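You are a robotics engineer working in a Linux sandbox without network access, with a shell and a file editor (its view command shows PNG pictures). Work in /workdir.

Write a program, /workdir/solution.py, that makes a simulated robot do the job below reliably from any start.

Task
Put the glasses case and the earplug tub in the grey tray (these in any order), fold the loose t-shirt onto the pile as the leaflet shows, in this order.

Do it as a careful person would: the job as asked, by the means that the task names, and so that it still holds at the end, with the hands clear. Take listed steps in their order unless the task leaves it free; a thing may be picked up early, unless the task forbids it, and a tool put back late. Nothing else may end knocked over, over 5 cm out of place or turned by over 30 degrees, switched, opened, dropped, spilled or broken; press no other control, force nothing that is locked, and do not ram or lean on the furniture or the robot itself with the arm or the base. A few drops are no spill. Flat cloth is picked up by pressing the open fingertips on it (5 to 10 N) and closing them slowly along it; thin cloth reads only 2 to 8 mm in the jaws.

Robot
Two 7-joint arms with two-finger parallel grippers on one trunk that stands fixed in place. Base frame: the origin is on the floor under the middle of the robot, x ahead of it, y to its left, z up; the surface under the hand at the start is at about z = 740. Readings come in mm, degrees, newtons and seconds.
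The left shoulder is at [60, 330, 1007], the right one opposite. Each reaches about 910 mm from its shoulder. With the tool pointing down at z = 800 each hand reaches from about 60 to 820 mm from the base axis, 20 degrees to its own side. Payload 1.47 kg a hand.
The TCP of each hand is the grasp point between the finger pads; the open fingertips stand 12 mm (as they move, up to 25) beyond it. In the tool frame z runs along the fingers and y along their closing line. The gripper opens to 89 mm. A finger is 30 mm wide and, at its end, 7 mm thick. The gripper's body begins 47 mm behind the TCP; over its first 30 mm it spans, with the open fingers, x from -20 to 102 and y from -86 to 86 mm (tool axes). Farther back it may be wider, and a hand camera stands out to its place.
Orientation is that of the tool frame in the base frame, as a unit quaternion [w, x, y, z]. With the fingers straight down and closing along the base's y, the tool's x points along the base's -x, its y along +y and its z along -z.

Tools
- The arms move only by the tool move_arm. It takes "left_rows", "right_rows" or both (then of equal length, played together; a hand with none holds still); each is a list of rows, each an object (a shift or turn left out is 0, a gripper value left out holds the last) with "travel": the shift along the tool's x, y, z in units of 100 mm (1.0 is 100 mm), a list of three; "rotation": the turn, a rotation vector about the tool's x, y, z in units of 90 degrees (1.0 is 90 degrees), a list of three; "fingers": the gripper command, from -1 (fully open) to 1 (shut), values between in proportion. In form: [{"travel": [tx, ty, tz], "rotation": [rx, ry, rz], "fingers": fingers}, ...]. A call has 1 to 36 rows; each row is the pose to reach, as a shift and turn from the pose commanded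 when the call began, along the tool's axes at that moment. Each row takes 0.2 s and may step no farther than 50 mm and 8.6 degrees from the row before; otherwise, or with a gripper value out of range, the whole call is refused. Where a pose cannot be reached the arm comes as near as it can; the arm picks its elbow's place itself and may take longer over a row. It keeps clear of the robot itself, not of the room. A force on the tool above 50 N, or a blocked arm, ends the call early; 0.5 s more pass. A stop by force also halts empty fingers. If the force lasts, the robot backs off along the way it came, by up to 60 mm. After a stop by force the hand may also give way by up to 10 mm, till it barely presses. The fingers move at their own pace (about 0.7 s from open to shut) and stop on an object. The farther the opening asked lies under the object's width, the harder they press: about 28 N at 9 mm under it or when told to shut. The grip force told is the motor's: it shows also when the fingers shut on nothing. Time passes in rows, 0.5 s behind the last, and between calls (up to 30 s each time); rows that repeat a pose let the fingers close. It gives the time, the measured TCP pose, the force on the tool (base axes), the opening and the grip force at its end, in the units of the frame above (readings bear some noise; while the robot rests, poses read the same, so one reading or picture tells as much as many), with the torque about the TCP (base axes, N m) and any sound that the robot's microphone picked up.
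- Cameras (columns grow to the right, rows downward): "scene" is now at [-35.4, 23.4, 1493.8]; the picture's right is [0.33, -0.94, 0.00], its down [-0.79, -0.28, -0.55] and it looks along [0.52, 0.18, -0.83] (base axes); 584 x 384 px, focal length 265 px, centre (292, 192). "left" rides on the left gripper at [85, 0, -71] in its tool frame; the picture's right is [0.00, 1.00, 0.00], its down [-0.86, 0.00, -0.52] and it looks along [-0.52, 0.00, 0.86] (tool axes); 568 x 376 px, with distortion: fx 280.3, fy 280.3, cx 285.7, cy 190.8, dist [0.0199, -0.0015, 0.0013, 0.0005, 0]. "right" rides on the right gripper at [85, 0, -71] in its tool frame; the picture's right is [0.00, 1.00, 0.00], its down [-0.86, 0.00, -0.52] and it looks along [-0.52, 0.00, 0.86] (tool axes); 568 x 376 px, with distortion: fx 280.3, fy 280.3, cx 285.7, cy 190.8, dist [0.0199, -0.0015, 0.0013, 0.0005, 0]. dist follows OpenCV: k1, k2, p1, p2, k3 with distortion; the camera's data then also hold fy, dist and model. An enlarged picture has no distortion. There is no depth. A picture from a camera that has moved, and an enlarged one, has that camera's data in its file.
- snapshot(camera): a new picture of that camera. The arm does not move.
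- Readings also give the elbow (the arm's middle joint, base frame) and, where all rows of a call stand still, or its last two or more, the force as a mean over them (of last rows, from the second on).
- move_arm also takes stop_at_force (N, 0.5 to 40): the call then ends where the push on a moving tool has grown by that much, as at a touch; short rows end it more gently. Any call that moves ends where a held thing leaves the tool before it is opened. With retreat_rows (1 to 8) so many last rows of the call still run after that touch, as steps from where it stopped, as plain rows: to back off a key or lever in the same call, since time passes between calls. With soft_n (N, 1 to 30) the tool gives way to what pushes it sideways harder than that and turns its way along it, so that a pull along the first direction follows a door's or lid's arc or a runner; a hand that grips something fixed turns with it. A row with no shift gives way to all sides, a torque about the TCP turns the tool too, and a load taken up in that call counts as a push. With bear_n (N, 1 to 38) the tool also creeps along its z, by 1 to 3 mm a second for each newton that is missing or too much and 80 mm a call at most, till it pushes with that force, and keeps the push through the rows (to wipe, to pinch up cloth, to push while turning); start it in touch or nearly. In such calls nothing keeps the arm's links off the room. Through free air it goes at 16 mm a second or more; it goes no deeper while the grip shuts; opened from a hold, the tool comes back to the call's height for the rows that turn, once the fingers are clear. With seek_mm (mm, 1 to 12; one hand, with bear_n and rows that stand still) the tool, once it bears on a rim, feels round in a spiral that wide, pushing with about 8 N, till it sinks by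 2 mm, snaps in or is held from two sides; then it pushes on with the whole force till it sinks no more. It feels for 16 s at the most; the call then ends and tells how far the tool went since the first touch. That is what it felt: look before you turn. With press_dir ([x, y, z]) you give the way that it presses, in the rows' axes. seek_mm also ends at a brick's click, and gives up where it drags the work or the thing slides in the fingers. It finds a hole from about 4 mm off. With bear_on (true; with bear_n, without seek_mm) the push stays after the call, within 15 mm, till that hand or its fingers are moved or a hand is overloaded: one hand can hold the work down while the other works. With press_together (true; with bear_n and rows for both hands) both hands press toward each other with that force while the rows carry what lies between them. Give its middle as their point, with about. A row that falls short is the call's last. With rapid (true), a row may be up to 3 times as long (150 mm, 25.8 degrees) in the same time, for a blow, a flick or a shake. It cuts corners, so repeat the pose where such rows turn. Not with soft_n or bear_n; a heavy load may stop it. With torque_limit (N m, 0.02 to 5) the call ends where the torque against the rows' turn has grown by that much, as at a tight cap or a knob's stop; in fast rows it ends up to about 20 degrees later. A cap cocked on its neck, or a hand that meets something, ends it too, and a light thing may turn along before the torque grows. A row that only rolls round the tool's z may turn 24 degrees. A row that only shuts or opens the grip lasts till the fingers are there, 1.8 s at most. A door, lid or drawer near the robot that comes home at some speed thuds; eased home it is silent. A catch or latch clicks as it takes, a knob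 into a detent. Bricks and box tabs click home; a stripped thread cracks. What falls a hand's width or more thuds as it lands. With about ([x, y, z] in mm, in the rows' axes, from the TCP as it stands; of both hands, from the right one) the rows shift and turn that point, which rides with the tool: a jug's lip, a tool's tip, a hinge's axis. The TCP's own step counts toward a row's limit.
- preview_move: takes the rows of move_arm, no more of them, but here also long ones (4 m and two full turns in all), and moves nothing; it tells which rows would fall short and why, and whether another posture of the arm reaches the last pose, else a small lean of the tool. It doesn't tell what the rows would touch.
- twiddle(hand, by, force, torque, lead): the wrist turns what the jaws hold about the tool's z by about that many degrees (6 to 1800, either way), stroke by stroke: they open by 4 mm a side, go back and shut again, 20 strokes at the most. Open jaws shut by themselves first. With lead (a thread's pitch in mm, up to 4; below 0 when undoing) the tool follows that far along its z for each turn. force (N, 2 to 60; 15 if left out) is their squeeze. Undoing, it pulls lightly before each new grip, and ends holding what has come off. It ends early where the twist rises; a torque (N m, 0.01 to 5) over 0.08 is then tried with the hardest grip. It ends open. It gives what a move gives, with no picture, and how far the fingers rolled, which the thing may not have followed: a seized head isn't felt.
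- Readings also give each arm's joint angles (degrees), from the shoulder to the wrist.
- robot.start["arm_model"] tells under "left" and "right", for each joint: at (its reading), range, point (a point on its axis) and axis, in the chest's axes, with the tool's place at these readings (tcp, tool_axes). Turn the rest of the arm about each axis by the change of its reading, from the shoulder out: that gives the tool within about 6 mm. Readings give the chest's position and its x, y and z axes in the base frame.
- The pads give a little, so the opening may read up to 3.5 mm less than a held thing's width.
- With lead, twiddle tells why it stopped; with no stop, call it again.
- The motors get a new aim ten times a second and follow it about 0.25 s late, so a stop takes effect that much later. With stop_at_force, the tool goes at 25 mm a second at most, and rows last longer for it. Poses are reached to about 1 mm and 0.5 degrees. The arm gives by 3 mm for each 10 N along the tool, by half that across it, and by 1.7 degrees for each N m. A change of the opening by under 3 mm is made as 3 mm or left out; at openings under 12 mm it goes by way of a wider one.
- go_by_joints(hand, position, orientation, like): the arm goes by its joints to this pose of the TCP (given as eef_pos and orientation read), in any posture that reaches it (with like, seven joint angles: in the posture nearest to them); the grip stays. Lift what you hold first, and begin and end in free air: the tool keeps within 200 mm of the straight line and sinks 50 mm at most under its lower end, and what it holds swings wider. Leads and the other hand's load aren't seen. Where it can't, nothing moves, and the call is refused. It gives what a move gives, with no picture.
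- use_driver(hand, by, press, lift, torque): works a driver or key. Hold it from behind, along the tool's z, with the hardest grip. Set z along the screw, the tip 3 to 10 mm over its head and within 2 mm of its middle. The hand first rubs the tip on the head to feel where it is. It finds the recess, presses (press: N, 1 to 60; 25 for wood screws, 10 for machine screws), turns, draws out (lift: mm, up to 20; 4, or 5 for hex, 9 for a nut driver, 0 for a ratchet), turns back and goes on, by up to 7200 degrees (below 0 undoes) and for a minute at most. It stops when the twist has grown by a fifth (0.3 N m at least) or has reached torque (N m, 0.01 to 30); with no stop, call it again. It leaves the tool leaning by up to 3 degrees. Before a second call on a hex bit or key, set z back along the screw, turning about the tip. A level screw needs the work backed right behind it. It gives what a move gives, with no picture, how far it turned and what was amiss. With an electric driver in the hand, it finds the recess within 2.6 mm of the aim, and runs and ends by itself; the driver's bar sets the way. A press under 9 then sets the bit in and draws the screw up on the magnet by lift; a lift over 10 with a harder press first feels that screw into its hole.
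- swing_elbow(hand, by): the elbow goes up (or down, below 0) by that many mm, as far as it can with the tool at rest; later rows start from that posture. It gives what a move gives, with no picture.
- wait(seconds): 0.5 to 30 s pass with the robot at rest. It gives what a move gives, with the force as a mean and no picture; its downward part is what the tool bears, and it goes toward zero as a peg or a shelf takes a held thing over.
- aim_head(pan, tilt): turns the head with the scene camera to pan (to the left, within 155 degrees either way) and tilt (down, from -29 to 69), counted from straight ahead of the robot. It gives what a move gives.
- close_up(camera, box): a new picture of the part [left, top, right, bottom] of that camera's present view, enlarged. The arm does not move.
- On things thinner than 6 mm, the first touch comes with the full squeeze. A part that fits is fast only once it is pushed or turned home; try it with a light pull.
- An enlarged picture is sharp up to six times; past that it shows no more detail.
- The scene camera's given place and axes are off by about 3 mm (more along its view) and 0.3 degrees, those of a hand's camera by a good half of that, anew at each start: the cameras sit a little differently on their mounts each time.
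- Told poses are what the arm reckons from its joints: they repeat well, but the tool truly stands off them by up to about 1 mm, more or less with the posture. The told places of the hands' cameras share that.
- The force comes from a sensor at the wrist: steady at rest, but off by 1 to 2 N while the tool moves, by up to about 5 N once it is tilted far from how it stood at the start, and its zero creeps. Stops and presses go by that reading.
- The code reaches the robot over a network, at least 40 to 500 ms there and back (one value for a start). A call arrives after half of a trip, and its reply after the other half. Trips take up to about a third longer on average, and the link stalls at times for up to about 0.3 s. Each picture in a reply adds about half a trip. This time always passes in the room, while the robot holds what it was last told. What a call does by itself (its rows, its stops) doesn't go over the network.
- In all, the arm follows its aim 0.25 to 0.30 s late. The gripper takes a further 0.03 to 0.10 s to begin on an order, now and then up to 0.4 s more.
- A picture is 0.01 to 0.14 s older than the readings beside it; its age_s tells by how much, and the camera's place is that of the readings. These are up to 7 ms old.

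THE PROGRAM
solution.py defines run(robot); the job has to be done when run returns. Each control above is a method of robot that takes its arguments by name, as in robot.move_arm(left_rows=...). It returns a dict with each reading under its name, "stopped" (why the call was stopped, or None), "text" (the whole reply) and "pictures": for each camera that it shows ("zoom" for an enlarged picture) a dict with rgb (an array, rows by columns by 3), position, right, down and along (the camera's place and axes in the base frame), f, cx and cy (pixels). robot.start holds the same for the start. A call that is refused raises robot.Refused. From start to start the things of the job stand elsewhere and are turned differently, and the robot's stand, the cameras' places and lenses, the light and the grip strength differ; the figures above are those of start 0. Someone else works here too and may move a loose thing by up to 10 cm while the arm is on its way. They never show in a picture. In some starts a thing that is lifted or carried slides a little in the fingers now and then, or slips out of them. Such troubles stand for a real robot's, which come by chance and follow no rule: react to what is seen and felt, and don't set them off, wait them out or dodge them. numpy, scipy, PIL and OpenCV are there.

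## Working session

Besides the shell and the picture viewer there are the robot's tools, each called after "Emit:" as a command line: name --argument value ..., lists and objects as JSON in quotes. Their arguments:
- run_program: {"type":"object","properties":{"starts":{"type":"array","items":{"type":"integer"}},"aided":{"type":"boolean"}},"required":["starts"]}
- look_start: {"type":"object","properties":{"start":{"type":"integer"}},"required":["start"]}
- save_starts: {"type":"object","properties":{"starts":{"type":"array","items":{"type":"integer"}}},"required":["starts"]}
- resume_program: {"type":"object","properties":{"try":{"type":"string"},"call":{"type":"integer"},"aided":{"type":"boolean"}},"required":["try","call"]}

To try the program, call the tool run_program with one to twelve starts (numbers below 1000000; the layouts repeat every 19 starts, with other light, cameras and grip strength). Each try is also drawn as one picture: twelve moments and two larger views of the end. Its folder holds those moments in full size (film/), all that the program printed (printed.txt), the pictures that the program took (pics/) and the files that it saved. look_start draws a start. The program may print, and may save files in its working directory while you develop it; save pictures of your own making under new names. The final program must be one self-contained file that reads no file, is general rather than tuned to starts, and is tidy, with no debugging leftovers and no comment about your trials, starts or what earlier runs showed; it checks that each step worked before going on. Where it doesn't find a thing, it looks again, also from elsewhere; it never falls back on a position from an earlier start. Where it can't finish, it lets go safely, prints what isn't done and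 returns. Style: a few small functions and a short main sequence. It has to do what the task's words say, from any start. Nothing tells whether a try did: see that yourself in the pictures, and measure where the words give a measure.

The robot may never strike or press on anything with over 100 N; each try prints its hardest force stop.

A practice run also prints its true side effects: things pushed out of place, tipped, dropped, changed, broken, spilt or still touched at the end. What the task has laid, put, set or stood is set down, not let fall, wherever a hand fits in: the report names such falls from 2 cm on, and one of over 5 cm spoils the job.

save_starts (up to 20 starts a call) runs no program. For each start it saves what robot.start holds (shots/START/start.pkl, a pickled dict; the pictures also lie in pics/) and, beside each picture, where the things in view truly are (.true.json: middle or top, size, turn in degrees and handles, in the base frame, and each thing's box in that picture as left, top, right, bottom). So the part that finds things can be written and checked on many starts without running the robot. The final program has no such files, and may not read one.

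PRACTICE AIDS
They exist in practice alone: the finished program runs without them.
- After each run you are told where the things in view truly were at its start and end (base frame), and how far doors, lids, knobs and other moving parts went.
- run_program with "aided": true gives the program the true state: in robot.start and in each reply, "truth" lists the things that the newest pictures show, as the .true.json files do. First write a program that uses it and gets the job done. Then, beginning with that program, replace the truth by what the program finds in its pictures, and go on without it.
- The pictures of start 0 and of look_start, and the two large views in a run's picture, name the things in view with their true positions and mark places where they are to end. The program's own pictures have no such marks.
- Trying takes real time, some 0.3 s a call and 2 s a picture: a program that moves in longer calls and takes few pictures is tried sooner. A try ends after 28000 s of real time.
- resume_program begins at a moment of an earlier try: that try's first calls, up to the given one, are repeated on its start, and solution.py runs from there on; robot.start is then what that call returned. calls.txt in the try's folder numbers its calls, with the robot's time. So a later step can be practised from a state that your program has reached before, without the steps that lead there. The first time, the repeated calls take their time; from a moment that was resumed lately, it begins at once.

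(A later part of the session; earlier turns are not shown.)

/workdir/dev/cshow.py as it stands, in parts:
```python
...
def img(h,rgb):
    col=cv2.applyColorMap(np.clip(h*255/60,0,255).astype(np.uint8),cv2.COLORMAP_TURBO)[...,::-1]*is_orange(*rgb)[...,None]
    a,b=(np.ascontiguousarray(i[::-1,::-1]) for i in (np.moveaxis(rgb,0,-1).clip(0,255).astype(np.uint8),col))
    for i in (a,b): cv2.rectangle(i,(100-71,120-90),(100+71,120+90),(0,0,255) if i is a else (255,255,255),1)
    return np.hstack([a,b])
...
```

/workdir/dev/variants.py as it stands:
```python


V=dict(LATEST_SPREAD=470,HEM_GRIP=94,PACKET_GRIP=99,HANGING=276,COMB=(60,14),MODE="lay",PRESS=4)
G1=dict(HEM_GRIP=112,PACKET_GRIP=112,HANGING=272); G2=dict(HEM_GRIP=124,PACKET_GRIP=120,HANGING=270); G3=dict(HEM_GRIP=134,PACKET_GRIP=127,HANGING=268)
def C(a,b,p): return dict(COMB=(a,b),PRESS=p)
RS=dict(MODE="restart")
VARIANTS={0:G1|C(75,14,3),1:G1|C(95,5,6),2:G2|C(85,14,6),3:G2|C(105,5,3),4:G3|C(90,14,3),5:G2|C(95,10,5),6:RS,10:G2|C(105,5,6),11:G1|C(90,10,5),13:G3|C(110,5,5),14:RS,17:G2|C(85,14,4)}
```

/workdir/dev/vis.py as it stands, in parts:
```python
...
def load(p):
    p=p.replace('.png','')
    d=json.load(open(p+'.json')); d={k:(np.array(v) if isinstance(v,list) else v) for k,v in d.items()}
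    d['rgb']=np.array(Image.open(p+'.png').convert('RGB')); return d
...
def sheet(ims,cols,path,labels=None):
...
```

```bash
cd /workdir; cat dev/src/a_head.py dev/src/c_motion.py dev/src/d_tray.py
```

```text
"""Puts the earplug tub and the glasses case in the tray, then folds the loose t-shirt onto the pile.

Lengths are in mm and angles in degrees, in the base frame. The shirt is folded on the free part of the
table, left of the pile, with its collar to the left.
"""
from collections import namedtuple
from contextlib import suppress

import cv2
import numpy as np
from scipy.ndimage import binary_fill_holes, map_coordinates
from scipy.optimize import least_squares
from scipy.spatial.transform import Rotation

LEFT, RIGHT = HANDS = ("left", "right")
TABLE_Z, PILE_Z = 740.0, 779.0
PILE_LENGTH, PILE_WIDTH, FOLDED_HEIGHT = 362.0, 286.0, 24.0
TRAY_LENGTH, TRAY_WIDTH, TRAY_RIM_Z, TRAY_FLOOR_Z = 260.0, 120.0, 770.0, 744.0

# One half of the flat shirt's outline, as (distance from the collar, distance from the middle line).
NECK, SHOULDER, SLEEVE, CUFF, ARMPIT, HEM = np.array(
    [[0, 77], [59, 210], [188, 358], [299, 289], [284, 240], [682, 236]], float)


class Setback(Exception):
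    """A step did not work out; the message says what was seen or felt."""


def unit(angle):
    return np.array([np.cos(np.radians(angle)), np.sin(np.radians(angle))])


def bearing(vector):
    return np.degrees(np.arctan2(vector[1], vector[0]))


def nearest_turn(angle, to, period=360):
    return to + (angle - to + period / 2) % period - period / 2


class Frame(namedtuple("Frame", "origin angle")):
    """A place and a direction on the table; its points are given as (along, to the left)."""

    def axes(self):
        return np.array([unit(self.angle), unit(self.angle + 90)])

    def at(self, points):
        return self.origin + np.asarray(points, float) @ self.axes()

    def local(self, points):
        return (np.asarray(points, float) - self.origin) @ self.axes().T



# ---------------------------------------------------------------- moving

SHOULDERS = {LEFT: np.array([60.0, 330, 1007]), RIGHT: np.array([60.0, -330, 1007])}
TIP = 24.0  # how far the shut fingertips stand beyond the TCP
WRIST_NEAREST, WRIST_FARTHEST, TIP_FARTHEST = 170.0, 622.0, 875.0
UP = np.array([0, 0, 1.0, 0, 0, 0])


def aim(point, z, heading, lean=(0, 0)):
    """A hand's pose: the fingertips' place, the side that its camera is on, and how the fingers lean from upright."""
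    return np.array([*point, z, heading, *lean], float)


HOME = {LEFT: aim((450, 400), 1030, 10), RIGHT: aim((450, -250), 1030, 10)}
PARKED = {LEFT: aim((280, 700), 1056, 40), RIGHT: aim((290, -450), 1100, -10)}


def leaned(lean):
    lean = np.atleast_2d(lean)
    return Rotation.from_rotvec(np.c_[lean[:, 1], -lean[:, 0], np.zeros(len(lean))], degrees=True)


def outward(hand, point):
    return bearing(point[:2] - SHOULDERS[hand][:2])


def in_reach(hand, target, direction=None, margin=0):
    """The aim with the least added lean, outward or in the given direction, at which the wrist can be there."""
    out = unit(outward(hand, target))
    extras = np.arange(-40, 110, 0.25)
    leans = target[4:] + extras[:, None] * (out if direction is None else unit(direction))
    wrists = target[:3] + leaned(leans).apply([*(-76 * out), 271]) - SHOULDERS[hand]
    distance = np.linalg.norm(wrists, axis=1)
    excess = np.max([WRIST_NEAREST - distance, 90 - wrists[:, :2] @ out, distance - WRIST_FARTHEST], axis=0)
    excess = np.maximum(excess + margin, 0)
    return np.r_[target[:4], leans[np.argmin(10 * excess + np.abs(extras))]]


def drawn_in(hand, target):
    """The aim, no farther ahead than the hand can stretch."""
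    _, y, z = target[:3] - SHOULDERS[hand]
    return np.r_[min(target[0], SHOULDERS[hand][0] + np.sqrt(max(TIP_FARTHEST ** 2 - y * y - z * z, 0))), target[1:]]


def tool_poses(hand, aims):
    """TCP places and orientations for a list of aims."""
    aims = np.array([in_reach(hand, target) for target in aims])
    turns = leaned(aims[:, 4:]) * Rotation.from_euler("xz", np.c_[np.full(len(aims), 180), aims[:, 3]], degrees=True)
    return aims[:, :3] - turns.apply([0, 0, TIP]), turns


def in_rows(starts, ends, step):
    """Aims for the rows of a straight move of one or both hands, each row as long as is allowed."""
    shares = np.linspace(0, 1, 25)
    effort = np.full(len(shares) - 1, 1e-6)
    for hand in ends:
        places, turns = tool_poses(hand, starts[hand] + np.outer(shares, ends[hand] - starts[hand]))
        effort = np.maximum.reduce([effort, np.linalg.norm(np.diff(places, axis=0), axis=1) / step,
                                    np.degrees((turns[:-1].inv() * turns[1:]).magnitude()) / 7.5])
    total = np.r_[0, np.cumsum(effort)]
    rows = np.interp(np.linspace(0, total[-1], int(total[-1]) + 2)[1:], total, shares)
    return [{hand: starts[hand] + share * (ends[hand] - starts[hand]) for hand in ends} for share in rows]


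def within_row_limits(steps):
    """Each hand's shifts and turns, with rows put in wherever a step would be too long for one row."""
    paths = {hand: np.r_[np.zeros((1, 6)), rows] for hand, rows in steps.items()}
    sizes = [np.linalg.norm(np.diff(path, axis=0).reshape(-1, 2, 3), axis=2) / (49.5, 8.5) for path in paths.values()]
    counts = np.max(sizes, axis=(0, 2)).astype(int) + 1
    return {hand: np.vstack([np.linspace(p, q, count + 1)[1:] for p, q, count in zip(path, path[1:], counts)])
            for hand, path in paths.items()}


class Arms:
    """Both arms, with the aims and finger openings that they were last given."""

    def __init__(self, robot):
        self.robot, self.reading, self.aims = robot, robot.start, {}
        self.openings = {hand: self.width(hand) for hand in HANDS}
        self.troubles = (Setback, robot.Refused)

    def clock(self):
        return self.reading["t"] - self.robot.start["t"]

    def width(self, hand):
        return self.reading[hand + "_gripper_width"]

    def has_cloth(self, hand):
        return self.openings[hand] == 0 and self.width(hand) > 0.6

    def pose(self, hand):
        turn = Rotation.from_quat(np.roll(self.reading[hand + "_orientation"], -1))
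        return np.array(self.reading[hand + "_eef_pos"], float), turn

    def tip(self, hand):
        place, turn = self.pose(hand)
        return place + turn.apply([0, 0, TIP])

    def set_posture(self, hand, target):
        """Goes to an aim by the joints, with the elbow up."""
        (place,), turns = tool_poses(hand, [target])
        side = 1 if hand == RIGHT else -1
        swing, far = outward(hand, place), np.linalg.norm((place - SHOULDERS[hand])[:2])
        like = [side * swing, -85 + far / 5, 0, 205 - far / 4, 0, 80, side * (swing - target[3])]
        self.reading = self.robot.go_by_joints(hand=hand, position=place.tolist(), like=[float(a) for a in like],
                                               orientation=np.roll(turns.as_quat()[0], 1).tolist())
        self.aims[hand] = target

    def send(self, steps, **options):
        """One call; steps holds for each hand its rows as (shift, turn, opening)."""
        rows = {hand + "_rows": [{"travel": (shift / 100).tolist(), "rotation": (turn / 90).tolist(),
                                  "fingers": float(np.clip(1 - opening / 44.5, -1, 1))}
                                 for shift, turn, opening in steps[hand]] for hand in steps}
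        self.reading = self.robot.move_arm(**rows, **options)

    def play(self, rows, **options):
        """Plays rows of aims from where the hands are; returns how many of them were done."""
        steps, places = {}, {}
        for hand in rows[0]:
            place, turn = self.pose(hand)
            places[hand], turns = tool_poses(hand, [row[hand] for row in rows])
            steps[hand] = np.c_[turn.inv().apply(places[hand] - place), (turn.inv() * turns).as_rotvec(degrees=True)]
        self.send({hand: [(row[:3], row[3:], self.openings[hand]) for row in path[:36]]
                   for hand, path in within_row_limits(steps).items()}, **options)
        miss = np.max([np.linalg.norm(places[hand] - self.pose(hand)[0], axis=1) for hand in places], axis=0)
        done = len(rows) if miss[-1] < 8 else int(np.argmin(miss))
        self.aims.update(rows[max(done - 1, 0)])
        return done

    def move(self, *goals, step=45):
        """Moves through goals, each with an aim for one hand or both."""
        rows, starts = [], dict(self.aims)
        for goal in goals:
            rows += in_rows(starts, goal, step)
            starts.update(goal)
        stalls = 0
        while rows:
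            done = self.play(rows[:35])
            rows, stalls = rows[done:], stalls + (done < min(3, len(rows)))
            if any(self.openings[hand] == 0 and not self.has_cloth(hand) for hand in HANDS):
                raise Setback("a hand holds no cloth")
            if stalls > 2 or "force" in (self.reading["stopped"] or ""):
                raise Setback(f"an arm stopped short: {self.reading['stopped'] or 'out of reach'}")

    def feel_down(self, hand, z, force):
        """Lowers a hand to height z or until it touches; tells whether it touched."""
        target = self.aims[hand] + (z - self.aims[hand][2]) * UP
        self.play(in_rows(self.aims, {hand: target}, 8), stop_at_force=force)
        self.aims[hand] = np.r_[self.tip(hand), target[3:]]
        return self.reading["stopped"] is not None

    def fingers(self, hands, opening, rows=1, shift=(0, 0), **options):
        """Opens or shuts the fingers evenly over so many rows, on the spot or with a level shift."""
        shares = np.linspace(0, 1, rows + 1)[1:]
        self.send({hand: [(self.pose(hand)[1].inv().apply(share * np.r_[shift, 0]), np.zeros(3),
                           share * opening + (1 - share) * self.openings[hand]) for share in shares]
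                   for hand in hands}, **options)
        self.openings.update(dict.fromkeys(hands, opening))
        self.aims.update({hand: self.aims[hand] + np.r_[shift, 0, 0, 0, 0] for hand in hands})

    def rise(self, hands, z):
        self.move({hand: self.aims[hand] + max(z - self.aims[hand][2], 0) * UP for hand in hands})

    def straighten_up(self):
        """Brings both arms home with their elbows up, a posture that they lose in long work near the shoulders."""
        for hand in (RIGHT, LEFT):
            try:
                self.set_posture(hand, HOME[hand])
            except self.robot.Refused:
                self.reading = self.robot.swing_elbow(hand=hand, by=300)
                self.aims.setdefault(hand, aim(self.tip(hand)[:2], self.tip(hand)[2], 0))

    def go_home(self):
        self.rise(HANDS, TABLE_Z + 140)
        self.move(HOME)
        if any(abs(self.reading[hand + "_joint angles"][2]) > 20 for hand in HANDS):
            self.straighten_up()

    def look(self, camera):
        return self.robot.snapshot(camera=camera)["pictures"][camera]

    def zoom(self, scene, frame, along, across):
        """An enlarged scene picture of a rectangle in a frame."""
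        corners = frame.at([(a, b) for a in along for b in across])
        pixels = project(scene, np.c_[corners, np.full(4, TABLE_Z + 20)]).clip(0, scene["rgb"].shape[1::-1])
        box = [int(p) for p in (*pixels.min(0), *pixels.max(0))]
        return self.robot.close_up(camera="scene", box=box)["pictures"]["zoom"]


# ---------------------------------------------------------------- the things for the tray

HEAD_VIEWS = [(15, 52), (0, 48), (-15, 58), (30, 55)]
CARRY_Z = PILE_Z + 14  # the underside of a carried thing, low so that a slip does no harm
GRIP_Z = 6  # the fingertips above that underside


def search(arms, find, what):
    """Looks from one view after another until find makes something of the scene picture."""
    arms.go_home()
    arms.move(PARKED)
    for pan, tilt in HEAD_VIEWS:
        arms.robot.aim_head(pan=pan, tilt=tilt)
        found = find(arms.look("scene"))
        if found is not None:
            arms.move(HOME)
            return found
    raise Setback(f"the {what} is nowhere to be seen")


def locate_pile(arms):
    """The pile, found in the scene picture and measured with the right hand's camera."""
    pile = search(arms, find_pile, "pile")
    arms.move({RIGHT: aim(pile.at((10, 150)), 1080, 90)})
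    return find_pile(arms.look(RIGHT)) or pile


def locate_tray(arms, pile):
    """The tray, found in the scene picture and measured with the right hand's camera."""
    tray = search(arms, lambda scene: find_tray(arms.zoom(scene, pile, (-200, 450), (-300, 300)), pile), "tray")
    arms.move({RIGHT: aim(tray.at((55, 10)), 970, tray.angle)})
    return fit_tray(arms.look(RIGHT), tray)


def grip_heading(thing, place, other):
    """Across the case; for the round tub, so that no finger comes down between it and the other thing."""
    if thing is CASE:
        return nearest_turn(place.angle, 45, 180)
    if other is None or np.linalg.norm(other.origin - place.origin) > 140:
        return 90
    closest = other.at((np.clip(other.local(place.origin)[0], -50, 50), 0))
    return nearest_turn(bearing(closest - place.origin), 45, 180)


def pick_up(arms, thing, pile, place):
    """Homes in on a thing with the hand's camera, grips it and lifts it."""
    heading = nearest_turn(place.angle, 45, 180) if thing is CASE else 90
    arms.move({RIGHT: aim(place.origin, PILE_Z + 130, heading)})
    arms.fingers([RIGHT], 80)
    for _ in range(6):
        picture = arms.look(RIGHT)
        place, floor = find_thing(picture, thing, pile)
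        if place is None:
            raise Setback(f"the {thing.name} is not under the hand")
        heading = grip_heading(thing, place, find_thing(picture, CASE, pile)[0])
        above = aim(place.origin, floor + 65, heading)
        if np.abs(above - arms.aims[RIGHT])[:3].max() < 5:
            break
        arms.move({RIGHT: np.r_[above[:2], arms.aims[RIGHT][2], above[3:]]}, {RIGHT: above})
    if arms.feel_down(RIGHT, floor + GRIP_Z, 6) and arms.tip(RIGHT)[2] > floor + GRIP_Z + 8:
        raise Setback(f"a finger came down on something beside the {thing.name}")
    arms.fingers([RIGHT], thing.width - 10)
    if abs(arms.width(RIGHT) - thing.width) > 6:
        raise Setback(f"the {thing.name} is not in the fingers")
    arms.rise([RIGHT], CARRY_Z + GRIP_Z)


def set_down(arms, thing, tray):
    """Carries the held thing to its place in the tray, lowers it till it stands and lets go."""
    arms.move({RIGHT: aim(tray.at((thing.place, 0)), CARRY_Z + GRIP_Z, tray.angle)}, step=30)
    if arms.width(RIGHT) < thing.width - 6:
        raise Setback(f"the {thing.name} slipped out of the fingers")
    arms.feel_down(RIGHT, TRAY_FLOOR_Z - 4, 4)
    arms.fingers([RIGHT], thing.width + 13)
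    arms.rise([RIGHT], PILE_Z + 120)


def stow(arms, thing, pile):
    """Puts a thing in its place in the tray, until the hand's camera sees it standing there."""
    for _ in range(8):
        try:
            tray = locate_tray(arms, pile)
            place, _ = find_thing(arms.look(RIGHT), thing, pile)
            if place is not None and np.all(np.abs(tray.local(place.origin) - (thing.place, 0)) < (16, 28)):
                return
            pick_up(arms, thing, pile, search(arms, lambda scene: find_thing(scene, thing, pile)[0], thing.name))
            set_down(arms, thing, tray)
        except arms.troubles as trouble:
            print(f"Setback with the {thing.name}: {trouble}.")
            if abs(arms.width(RIGHT) - thing.width) < 6:
                arms.feel_down(RIGHT, TABLE_Z + 2, 4)
            arms.fingers([RIGHT], thing.width + 13)
    raise Setback(f"the {thing.name} is not in its place")
```

```bash
cd /workdir; cat dev/scans.py dev/cache_scans.py dev/t_cal.py dev/zooms.py; ls runs | tail -15; grep -h "flaws\|stroke\|comb again\|SETBACK\|FLAT" runs/042*/log.txt | head -80
```

```text
"""scans.py RUN starts slice [cols] -> /tmp/a.png"""
import sys,re,time,glob,pickle; sys.path.insert(0,'/workdir/dev')
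import numpy as np, cv2
from vis import load, sheet
from relief import pictures
src=''.join(open(f).read() for f in sorted(glob.glob('/workdir/dev/src/[a-y]_*.py')))+open('/workdir/dev/variants.py').read()
G={'_log':lambda *a:None}; exec(src,G); globals().update({k:v for k,v in G.items() if k not in('load','sheet','pictures','__name__')})
ims=[];L=[]
for s in sys.argv[2].split(','):
    d=f'/workdir/runs/{sys.argv[1]}_start{s}'; log=open(d+'/log.txt').read(); P=pictures(d)
    o,a=next(v['frames'][0] for v in pickle.load(open(d+'/steps.pkl','rb')).values() if v['frames']); pile=Frame(np.array(o),a)
    ms=list(re.finditer(r'stereo pile (\d+)',log))
    for k in eval(sys.argv[3]):
        if k>=len(ms): continue
        at=int(ms[k].group(1)); h,rgb=relief([load(p) for c,p in P if c>at][:4],pile)
        col=cv2.applyColorMap(np.clip(h*255/60,0,255).astype(np.uint8),cv2.COLORMAP_TURBO)[...,::-1]*is_orange(*rgb)[...,None]
        a,b=(np.ascontiguousarray(i[::-1,::-1][10:-10,12:-12]) for i in (np.moveaxis(rgb,0,-1).clip(0,255).astype(np.uint8),col))
        cv2.rectangle(a,(88-71,110-90),(88+71,110+90),(0,0,255),1)
        ims.append(np.hstack([a,b])); L.append(f'{s}.{k}')
sheet(ims,int(sys.argv[4]) if len(sys.argv)>4 else 4,'/tmp/a.png',L)
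import sys,re,glob,pickle; sys.path.insert(0,'/workdir/dev')
import numpy as np, cv2
from vis import load
from relief import pictures
from multiprocessing import Pool
src=''.join(open(f).read() for f in sorted(glob.glob('/workdir/dev/src/[a-y]_*.py')))+open('/workdir/dev/variants.py').read()
G={'_log':lambda *a:None}; exec(src,G)
def one(d):
    log=open(d+'/log.txt').read(); P=pictures(d); out=[]
    o,a=next(v['frames'][0] for v in pickle.load(open(d+'/steps.pkl','rb')).values() if v['frames']); pile=G['Frame'](np.array(o),a)
    for k,m in enumerate(re.finditer(r'stereo pile (\d+)',log)):
        at=int(m.group(1)); h,rgb=G['relief']([load(p) for c,p in P if c>at][:4],pile)
        t=re.search(r"truth (.*)",log[m.end():]); t=eval(t.group(1)) if t else None
        out.append((d.split('/')[-1]+f':{k}',h.astype(np.float32),rgb.astype(np.float32),t,(o,a)))
    return out
for r in sys.argv[1].split(','):
    with Pool(4) as p: R=sum(p.map(one,sorted(glob.glob(f'/workdir/runs/{r}_start*'),key=lambda d:int(d.split('start')[-1]))),[])
    pickle.dump(R,open(f'/tmp/scans_{r}.pkl','wb')); print(r,len(R))
import sys,pickle; sys.path.insert(0,'/workdir/dev')
from cshow import *
for r in sys.argv[1].split(','):
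  R=pickle.load(open(f'/tmp/scans_{r}.pkl','rb'))
  for n,h,c,t,(o,a) in R:
    m=measures(h,c)
    if m is None: continue
    e,st,med=m
    print(n,'x',e[:,0],'y',e[:,1],'size',e[1]-e[0],'st',np.array(st),'med',med, 'T',t)
"""zooms.py RUN starts [mm/px] [slice] -> /tmp/a.png : every bench zoom of a try, from above"""
import sys,glob,re,pickle; sys.path.insert(0,'/workdir/dev')
from vis import *
run=sys.argv[1]; S=float(sys.argv[3]) if len(sys.argv)>3 else 3.5
ims=[];labels=[]
for s in sys.argv[2].split(','):
    d=f'/workdir/runs/{run}_start{s}'
    px,py=next(v['frames'][0][0] for v in pickle.load(open(d+'/steps.pkl','rb')).values() if v['frames'])
    Z=[p for p in sorted(glob.glob(d+'/pics/*zoom.png'),key=lambda p:int(p.split('/')[-1].split('_')[0]))]
    Z=[p for p in Z if np.all(np.abs(project(load(p),[px,py+800,740])-[292,192])<[292,192])]
    if len(sys.argv)>4: Z=eval('Z['+sys.argv[4]+']')
    for p in Z: ims.append(top(load(p),z=744,x=(px-240,px+400),y=(py+100,py+1000),s=S,grid=False)); labels.append(s+':'+p.split('/')[-1][:3])
sheet(ims,max(1,1800//ims[0].shape[1]),'/tmp/a.png',labels)
041_start1023
041_start1024
041_start1025
042_start0
042_start1
042_start10
042_start11
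042_start13
042_start14
042_start17
042_start2
042_start3
042_start4
042_start5
042_start6
  flaws laid ['something stands up', 'its collar is creased']
  comb again
  flaws stroked ["its edges are not on the pile's", 'something stands up', 'its collar is off the middle']
  flaws laid ["its edges are not on the pile's", 'something sticks out', 'something stands up']
  stroke 179.0 0.0
  flaws stroked ['something sticks out', 'something stands up']
  flaws laid ['something stands up']
  stroke 165.0 3.0
  flaws stroked ['something stands up']
  flaws laid ['something stands up', 'its collar is creased']
  comb again
  flaws stroked ['something stands up']
  FLAT 140.2
  SETBACK a hand holds no cloth
  SETBACK the shirt does not spread out
  flaws laid ["it is not the pile's size", 'something stands up', 'its collar is creased']
  comb again
  flaws stroked ['something stands up']
  flaws laid ['something stands up']
  stroke 179.0 7.0
  flaws stroked ['something stands up']
  flaws laid ['something sticks out', 'something stands up', 'its collar is off the middle']
  stroke 177.0 4.0
  flaws stroked ['something sticks out', 'something stands up']
  flaws laid ['something stands up']
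  stroke 185.0 3.0
  flaws stroked ['something stands up']
  FLAT 148.5
  FLAT 471.1
```

```bash
cd /workdir; time python3 dev/cache_scans.py 042; cat dev/cshow.py; python3 dev/t_cal.py 042 | cut -c1-330
```

```text
042 16
import sys,pickle; sys.path.insert(0,'/workdir/dev')
from clean import *
globals().update({k:v for k,v in G.items() if k not in('load','sheet','top','__name__','pics')})
def measures(h,c):
    t=on_the_pile(h,c)
    if area(t)<5000: return None
    e=np.array([PILE_GRID[t].min(0)-3,PILE_GRID[t].max(0)+3])
    m=[np.argmax(v[v.any(1)],axis=1)*CELL for v in (t,t[:,::-1],t.T,t.T[:,::-1])]
    return e,[np.median(x)-x.min() for x in m],np.median(h[t])
def img(h,rgb):
    col=cv2.applyColorMap(np.clip(h*255/60,0,255).astype(np.uint8),cv2.COLORMAP_TURBO)[...,::-1]*is_orange(*rgb)[...,None]
    a,b=(np.ascontiguousarray(i[::-1,::-1]) for i in (np.moveaxis(rgb,0,-1).clip(0,255).astype(np.uint8),col))
    for i in (a,b): cv2.rectangle(i,(100-71,120-90),(100+71,120+90),(0,0,255) if i is a else (255,255,255),1)
    return np.hstack([a,b])
if __name__=='__main__':
    R=pickle.load(open(f'/tmp/cscans_{sys.argv[1]}.pkl','rb'))
    sel=sys.argv[2].split(',') if len(sys.argv)>2 else None
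    ims=[];L=[]
    for s,k,h,c in R:
        if sel and f'{s}:{k}' not in sel and s not in sel: continue
        m=measures(h,c)
        if m is None: print(s,k,'empty'); continue
        e,st,med=m
        print(s,k,'x',e[:,0],'y',e[:,1],'size',e[1]-e[0],'stick(R,L,near,far)',st,'med',med,len(bumps(h,c,8)),flaws(h,c))
        ims.append(img(h,c)); L.append(f'{s}:{k}')
    if sel: sheet(ims,4,'/tmp/a.png',L)
042_start0:0 x [-167.  175.] y [-161.  139.] size [342. 300.] st [12.  6.  4. 24.] med 24.0 T {'top_z': 829.0, 'own_corners': [[573.0, -33.0, 790.0], [537.0, -154.0, 784.0], [454.0, -92.0, 784.0], [548.0, -45.0, 794.0]], 'neck': [606.0, -111.0, 801.0]}
042_start0:1 x [-165.  203.] y [-155.  139.] size [368. 294.] st [ 4.  8.  6. 34.] med 24.0 T {'top_z': 833.0, 'own_corners': [[573.0, -34.0, 790.0], [539.0, -155.0, 784.0], [479.0, -96.0, 784.0], [550.0, -45.0, 794.0]], 'neck': [644.0, -97.0, 780.0]}
042_start2:0 x [-167.  159.] y [-141.  143.] size [326. 284.] st [ 8.  6.  2. 12.] med 24.0 T {'top_z': 850.0, 'own_corners': [[692.0, -147.0, 799.0], [695.0, -274.0, 781.0], [553.0, -172.0, 801.0], [656.0, -120.0, 789.0]], 'neck': [670.0, -195.0, 812.0]}
042_start2:1 x [-169.  185.] y [-141.  145.] size [354. 286.] st [ 6.  8.  2. 24.] med 22.0 T {'top_z': 832.0, 'own_corners': [[695.0, -153.0, 791.0], [695.0, -273.0, 781.0], [560.0, -171.0, 799.0], [659.0, -119.0, 789.0]], 'neck': [713.0, -188.0, 781.0]}
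042_start3:0 x [-175.  179.] y [-131.  163.] size [354. 294.] st [ 6. 12.  8. 16.] med 26.0 T {'top_z': 835.0, 'own_corners': [[592.0, -214.0, 790.0], [285.0, -114.0, 785.0], [476.0, -250.0, 786.0], [547.0, -173.0, 795.0]], 'neck': [624.0, -238.0, 781.0]}
042_start3:1 x [-175.  183.] y [-131.  163.] size [358. 294.] st [ 6. 14.  8. 18.] med 26.0 T {'top_z': 834.0, 'own_corners': [[592.0, -214.0, 790.0], [286.0, -113.0, 785.0], [476.0, -250.0, 786.0], [548.0, -173.0, 795.0]], 'neck': [627.0, -238.0, 781.0]}
042_start4:0 x [-189.  177.] y [-131.  159.] size [366. 290.] st [ 4. 20. 14. 32.] med 26.0 T {'top_z': 848.0, 'own_corners': [[522.0, -134.0, 786.0], [291.0, -63.0, 783.0], [373.0, -311.0, 780.0], [489.0, -112.0, 787.0]], 'neck': [556.0, -211.0, 781.0]}
042_start4:1 x [-189.  167.] y [-131.  161.] size [356. 292.] st [ 4. 20. 14. 20.] med 24.0 T {'top_z': 847.0, 'own_corners': [[522.0, -134.0, 786.0], [292.0, -63.0, 782.0], [373.0, -311.0, 780.0], [490.0, -111.0, 788.0]], 'neck': [561.0, -212.0, 781.0]}
042_start5:0 x [-167.  185.] y [-145.  153.] size [352. 298.] st [10. 12.  2. 28.] med 30.0 T {'top_z': 824.0, 'own_corners': [[579.0, -126.0, 796.0], [566.0, -271.0, 786.0], [434.0, -169.0, 809.0], [545.0, -166.0, 795.0]], 'neck': [613.0, -194.0, 781.0]}
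042_start5:1 x [-167.  175.] y [-141.  153.] size [342. 294.] st [10. 12.  2.  8.] med 28.0 T {'top_z': 823.0, 'own_corners': [[585.0, -127.0, 786.0], [566.0, -270.0, 786.0], [436.0, -167.0, 808.0], [546.0, -166.0, 795.0]], 'neck': [617.0, -197.0, 781.0]}
042_start10:0 x [-169.  179.] y [-165.  135.] size [348. 300.] st [16.  6.  2. 18.] med 28.0 T {'top_z': 826.0, 'own_corners': [[609.0, -190.0, 786.0], [625.0, -324.0, 781.0], [501.0, -221.0, 800.0], [584.0, -217.0, 796.0]], 'neck': [666.0, -239.0, 781.0]}
042_start10:1 x [-169.  191.] y [-165.  137.] size [360. 302.] st [18.  6.  2. 20.] med 30.0 T {'top_z': 825.0, 'own_corners': [[609.0, -190.0, 786.0], [624.0, -324.0, 781.0], [508.0, -221.0, 801.0], [586.0, -216.0, 794.0]], 'neck': [676.0, -243.0, 781.0]}
042_start11:0 x [-175.  163.] y [-141.  155.] size [338. 296.] st [ 4.  8.  4. 20.] med 30.0 T {'top_z': 819.0, 'own_corners': [[542.0, -182.0, 785.0], [480.0, -311.0, 783.0], [369.0, -222.0, 794.0], [469.0, -188.0, 801.0]], 'neck': [536.0, -257.0, 784.0]}
042_start11:1 x [-179.  171.] y [-141.  155.] size [350. 296.] st [ 4.  8. 10. 24.] med 28.0 T {'top_z': 818.0, 'own_corners': [[543.0, -182.0, 784.0], [480.0, -311.0, 783.0], [369.0, -222.0, 794.0], [470.0, -188.0, 801.0]], 'neck': [543.0, -256.0, 781.0]}
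042_start13:0 x [-181.  177.] y [-145.  129.] size [358. 274.] st [ 8.  8. 14. 28.] med 30.0 T {'top_z': 858.0, 'own_corners': [[309.0, -199.0, 778.0], [621.0, -155.0, 782.0], [512.0, -74.0, 797.0], [454.0, -56.0, 784.0]], 'neck': [658.0, -98.0, 797.0]}
042_start13:1 x [-181.  189.] y [-143.  135.] size [370. 278.] st [ 8. 14. 14. 22.] med 26.0 T {'top_z': 859.0, 'own_corners': [[309.0, -199.0, 778.0], [621.0, -155.0, 781.0], [513.0, -74.0, 797.0], [455.0, -56.0, 784.0]], 'neck': [670.0, -94.0, 781.0]}
real	0m8.703s
user	0m16.185s
sys	0m0.456s
```

```bash
cd /workdir; python3 - <<'E'
import sys,pickle; sys.path.insert(0,'/workdir/dev')
from cshow import *
R=pickle.load(open('/tmp/scans_042.pkl','rb'))
sheet([img(h,c) for n,h,c,t,_ in R],4,'/tmp/a.png',[r[0][9:] for r in R])
E
```

```text
(no output)
```

View /tmp/a.png

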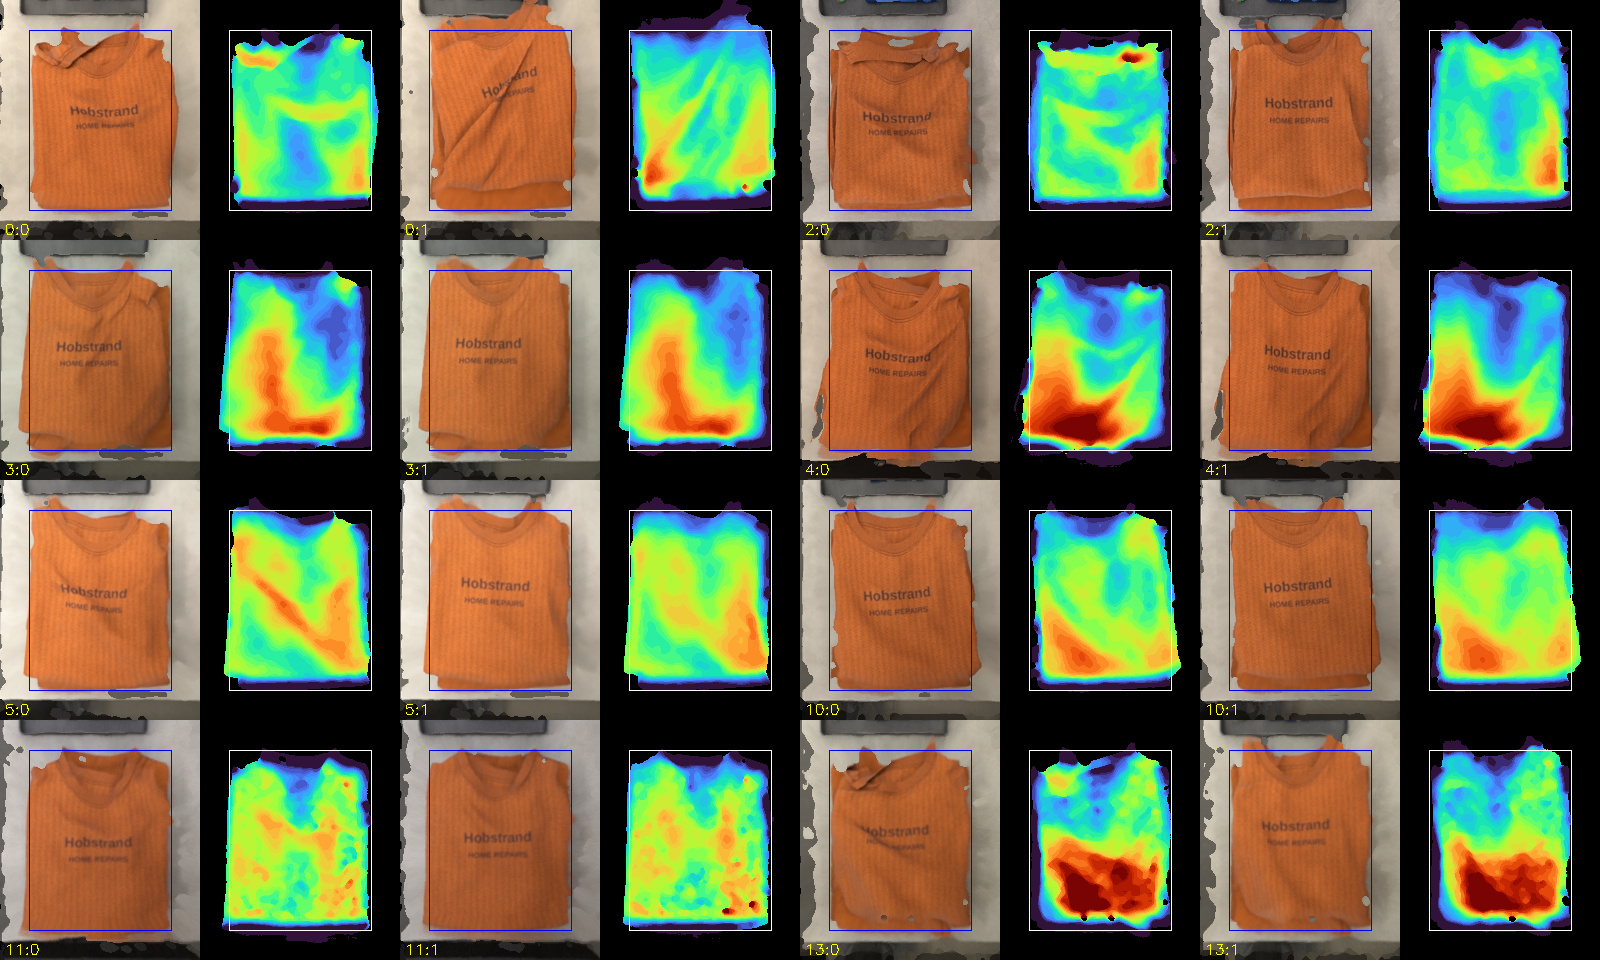

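```bash
cd /workdir; grep -n "^>\|  = " runs/042_start1/log.txt | cut -c1-150 | tail -12; tail -25 runs/042_start1/log.txt | cut -c1-260; echo; grep -n "^>\|  = " runs/042_start17/log.txt | cut -c1-150 | tail -32; python3 dev/zooms.py 042 17,6,14 3.0
```

```text
139:  = find_thing (F([ 330. -247.],101.9),779.00)
142:  = find_thing (F([ 330. -248.],101.7),779.00)
143:  = find_thing (F([ 330. -248.],101.7),779.00)
147:> set_down @98 glasses case F([ 671. -226.],90.0)
163:  = fit_tray F([ 671. -227.],90.0)
165:  = find_thing (F([ 674. -263.],90.0),744.00)
166:> locate_pile @112 
173:  = find_pile F([ 400. -263.],-0.4)
177:  = find_pile F([ 404. -257.],-0.4)
178:  = locate_pile F([ 404. -257.],-0.4)
179:> fold_shirt @120 F([ 404. -257.],-0.4)
189:> trail @127 F([ 404. -257.],-0.4) F([262. 408.],-20.6)
   120 snapshot right
  = find_pile F([ 404. -257.],-0.4)
  = locate_pile F([ 404. -257.],-0.4)
> fold_shirt @120 F([ 404. -257.],-0.4)
   121 move_arm n1 t=208.0 rt=267 |l [ 450.  400. 1055.] F[ 0.  0. -0.] w88.9 J[ -6. -16.  -3. 119.  -1.  77.   0.] |r [ 411. -113. 1104.] F[0. 0. 0.] w66.5 J[ 48. -13. -14. 107.  -3.  85. -56.]   
   122 move_arm n11 t=211.0 rt=272 |l [ 450.  400. 1053.] F[ 0.  0. -0.] w88.9 J[ -6. -16.  -3. 119.  -1.  77.   1.] |r [ 450. -250. 1054.] F[-0.  0.  0.] w66.5 J[ 32. -17. -18. 119.  -5.  77.   6.]   
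   123 move_arm n8 t=214.1 rt=278 |l [ 281.  700. 1080.] F[ 0.  0. -0.] w88.9 J[-26. -11. -30. 109.  -6.  81. -15.] |r [ 290. -450. 1123.] F[0. 0. 0.] w66.5 J[ 17. -48. -24. 125. -18. 100.   7.]   
   124 aim_head 
   125 snapshot scene
      truth {'top_z': 815.0, 'own_corners': [[353.0, 258.0, 761.0], [410.0, 234.0, 759.0], [355.0, 250.0, 741.0], [274.0, 413.0, 741.0]], 'neck': [493.0, 407.0, 741.0]}
   126 close_up scene
      truth {'top_z': 815.0, 'own_corners': [[353.0, 258.0, 761.0], [410.0, 234.0, 759.0], [355.0, 250.0, 741.0], [274.0, 413.0, 741.0]], 'neck': [493.0, 407.0, 741.0]}
   127 move_arm n8 t=218.1 rt=285 |l [ 452.  400. 1055.] F[ 1.  0. -0.] w88.9 J[ -6. -16.  -3. 119.  -1.  77.   1.] |r [ 450. -250. 1054.] F[-0.  0.  1.] w66.5 J[ 34. -16. -19. 118.  -6.  78.   6.]   
> trail @127 F([ 404. -257.],-0.4) F([262. 408.],-20.6)
   128 move_arm n6 t=220.0 rt=288 |l [283. 400. 892.] F[0. 0. 0.] w88.9 J[ -5. -39.  -8. 162. -11.  64. -26.]   
   129 snapshot left
   130 move_arm n4 t=222.6 rt=301 |l [274. 390. 773.] F[0. 0. 0.] w42.6 J[ -6. -19. -10. 173. -13.  33. -23.]   
   131 move_arm n7 t=225.2 rt=340 |l [275. 390. 768.] F[0. 0. 6.] w42.2 J[ -6. -18. -10. 173. -14.  30. -23.]   
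   132 move_arm n3 t=232.1 rt=461 |l [275. 391. 768.] F[-0.  1.  8.] w5.7 J[ -6. -18. -10. 173. -14.  31. -24.]   
   133 move_arm n6 t=234.0 rt=495 |l [ 272.  389. 1010.] F[ 0. -0. -1.] w5.7 J[ -3. -48.  -6. 147.  -8.  87. -26.]   
   134 move_arm n35 t=238.0 rt=574 |l [ 446.  144. 1450.] F[ 0.  0. -0.] w0.0 J[ 3. -8. 17. 55.  6. 94. 18.]  stopped in row 17 (left hand): the held thing left the tool; the commanded pose is now the measured one NOTE stopped in row 17 (left hand): the held t
   135 move_arm n2 t=239.1 rt=588 |l [ 429.  165. 1416.] F[ 0. -0. -0.] w0.0 J[  3.  -9.  16.  57.   5. 101.  15.] |r [ 450. -250. 1054.] F[-0.  0.  0.] w66.5 J[ 34. -17. -19. 119.  -6.  77.   7.]   
   136 snapshot scene
      truth {'top_z': 847.0, 'own_corners': [[393.0, 192.0, 742.0], [418.0, 252.0, 750.0], [390.0, 230.0, 741.0], [310.0, 8.0, 741.0]], 'neck': [399.0, 154.0, 763.0]}
      truth {'top_z': 847.0, 'own_corners': [[393.0, 192.0, 742.0], [418.0, 252.0, 750.0], [390.0, 230.0, 741.0], [310.0, 8.0, 741.0]], 'neck': [399.0, 154.0, 763.0]}

86:  = find_thing (None,None)
93:  = find_thing (F([317. -95.],102.3),779.00)
95:> pick_up @64 glasses case F([ 400. -102.],-0.1) F([317. -95.],102.3)
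99:  = find_thing (F([327. -90.],102.1),779.00)
100:  = find_thing (F([327. -90.],102.1),779.00)
103:  = find_thing (F([328. -91.],102.1),779.00)
104:  = find_thing (F([328. -91.],102.1),779.00)
108:> set_down @72 glasses case F([669. -80.],89.5)
124:  = fit_tray F([668. -80.],90.0)
126:  = find_thing (F([ 670. -116.],90.0),744.00)
127:> locate_pile @86 
134:  = find_pile F([ 391. -108.],-0.2)
138:  = find_pile F([ 400. -101.],-0.3)
139:  = locate_pile F([ 400. -101.],-0.3)
140:> fold_shirt @94 F([ 400. -101.],-0.3)
150:> trail @101 F([ 400. -101.],-0.3) F([304. 602.],-43.5)
161:  = trail ([568. 252.],672.24)
162:> stretch_out @110 F([ 400. -101.],-0.3) [568. 252.] 672.24
186:  = find_shirt None
187:> trail @131 F([ 400. -101.],-0.3) F([774. 286.],147.8)
199:  = trail ([502. 120.],785.45)
200:> stretch_out @141 F([ 400. -101.],-0.3) [502. 120.] 785.45
221:  = find_shirt F([606. 707.],-136.0)
222:  = is_face_up 
223:> turn_over @159 F([ 400. -101.],-0.3) F([606. 707.],-136.0)
247:  = find_shirt F([456. 782.],-89.3)
248:> turn_over @180 F([ 400. -101.],-0.3) F([456. 782.],-89.3)
271:  = find_shirt None
272:> turn_over @200 F([ 400. -101.],-0.3) F([442. 766.],-90.0)
296:  = find_shirt None
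297:> turn_over @221 F([ 400. -101.],-0.3) F([436. 771.],-94.0)
320:  = find_shirt None
```

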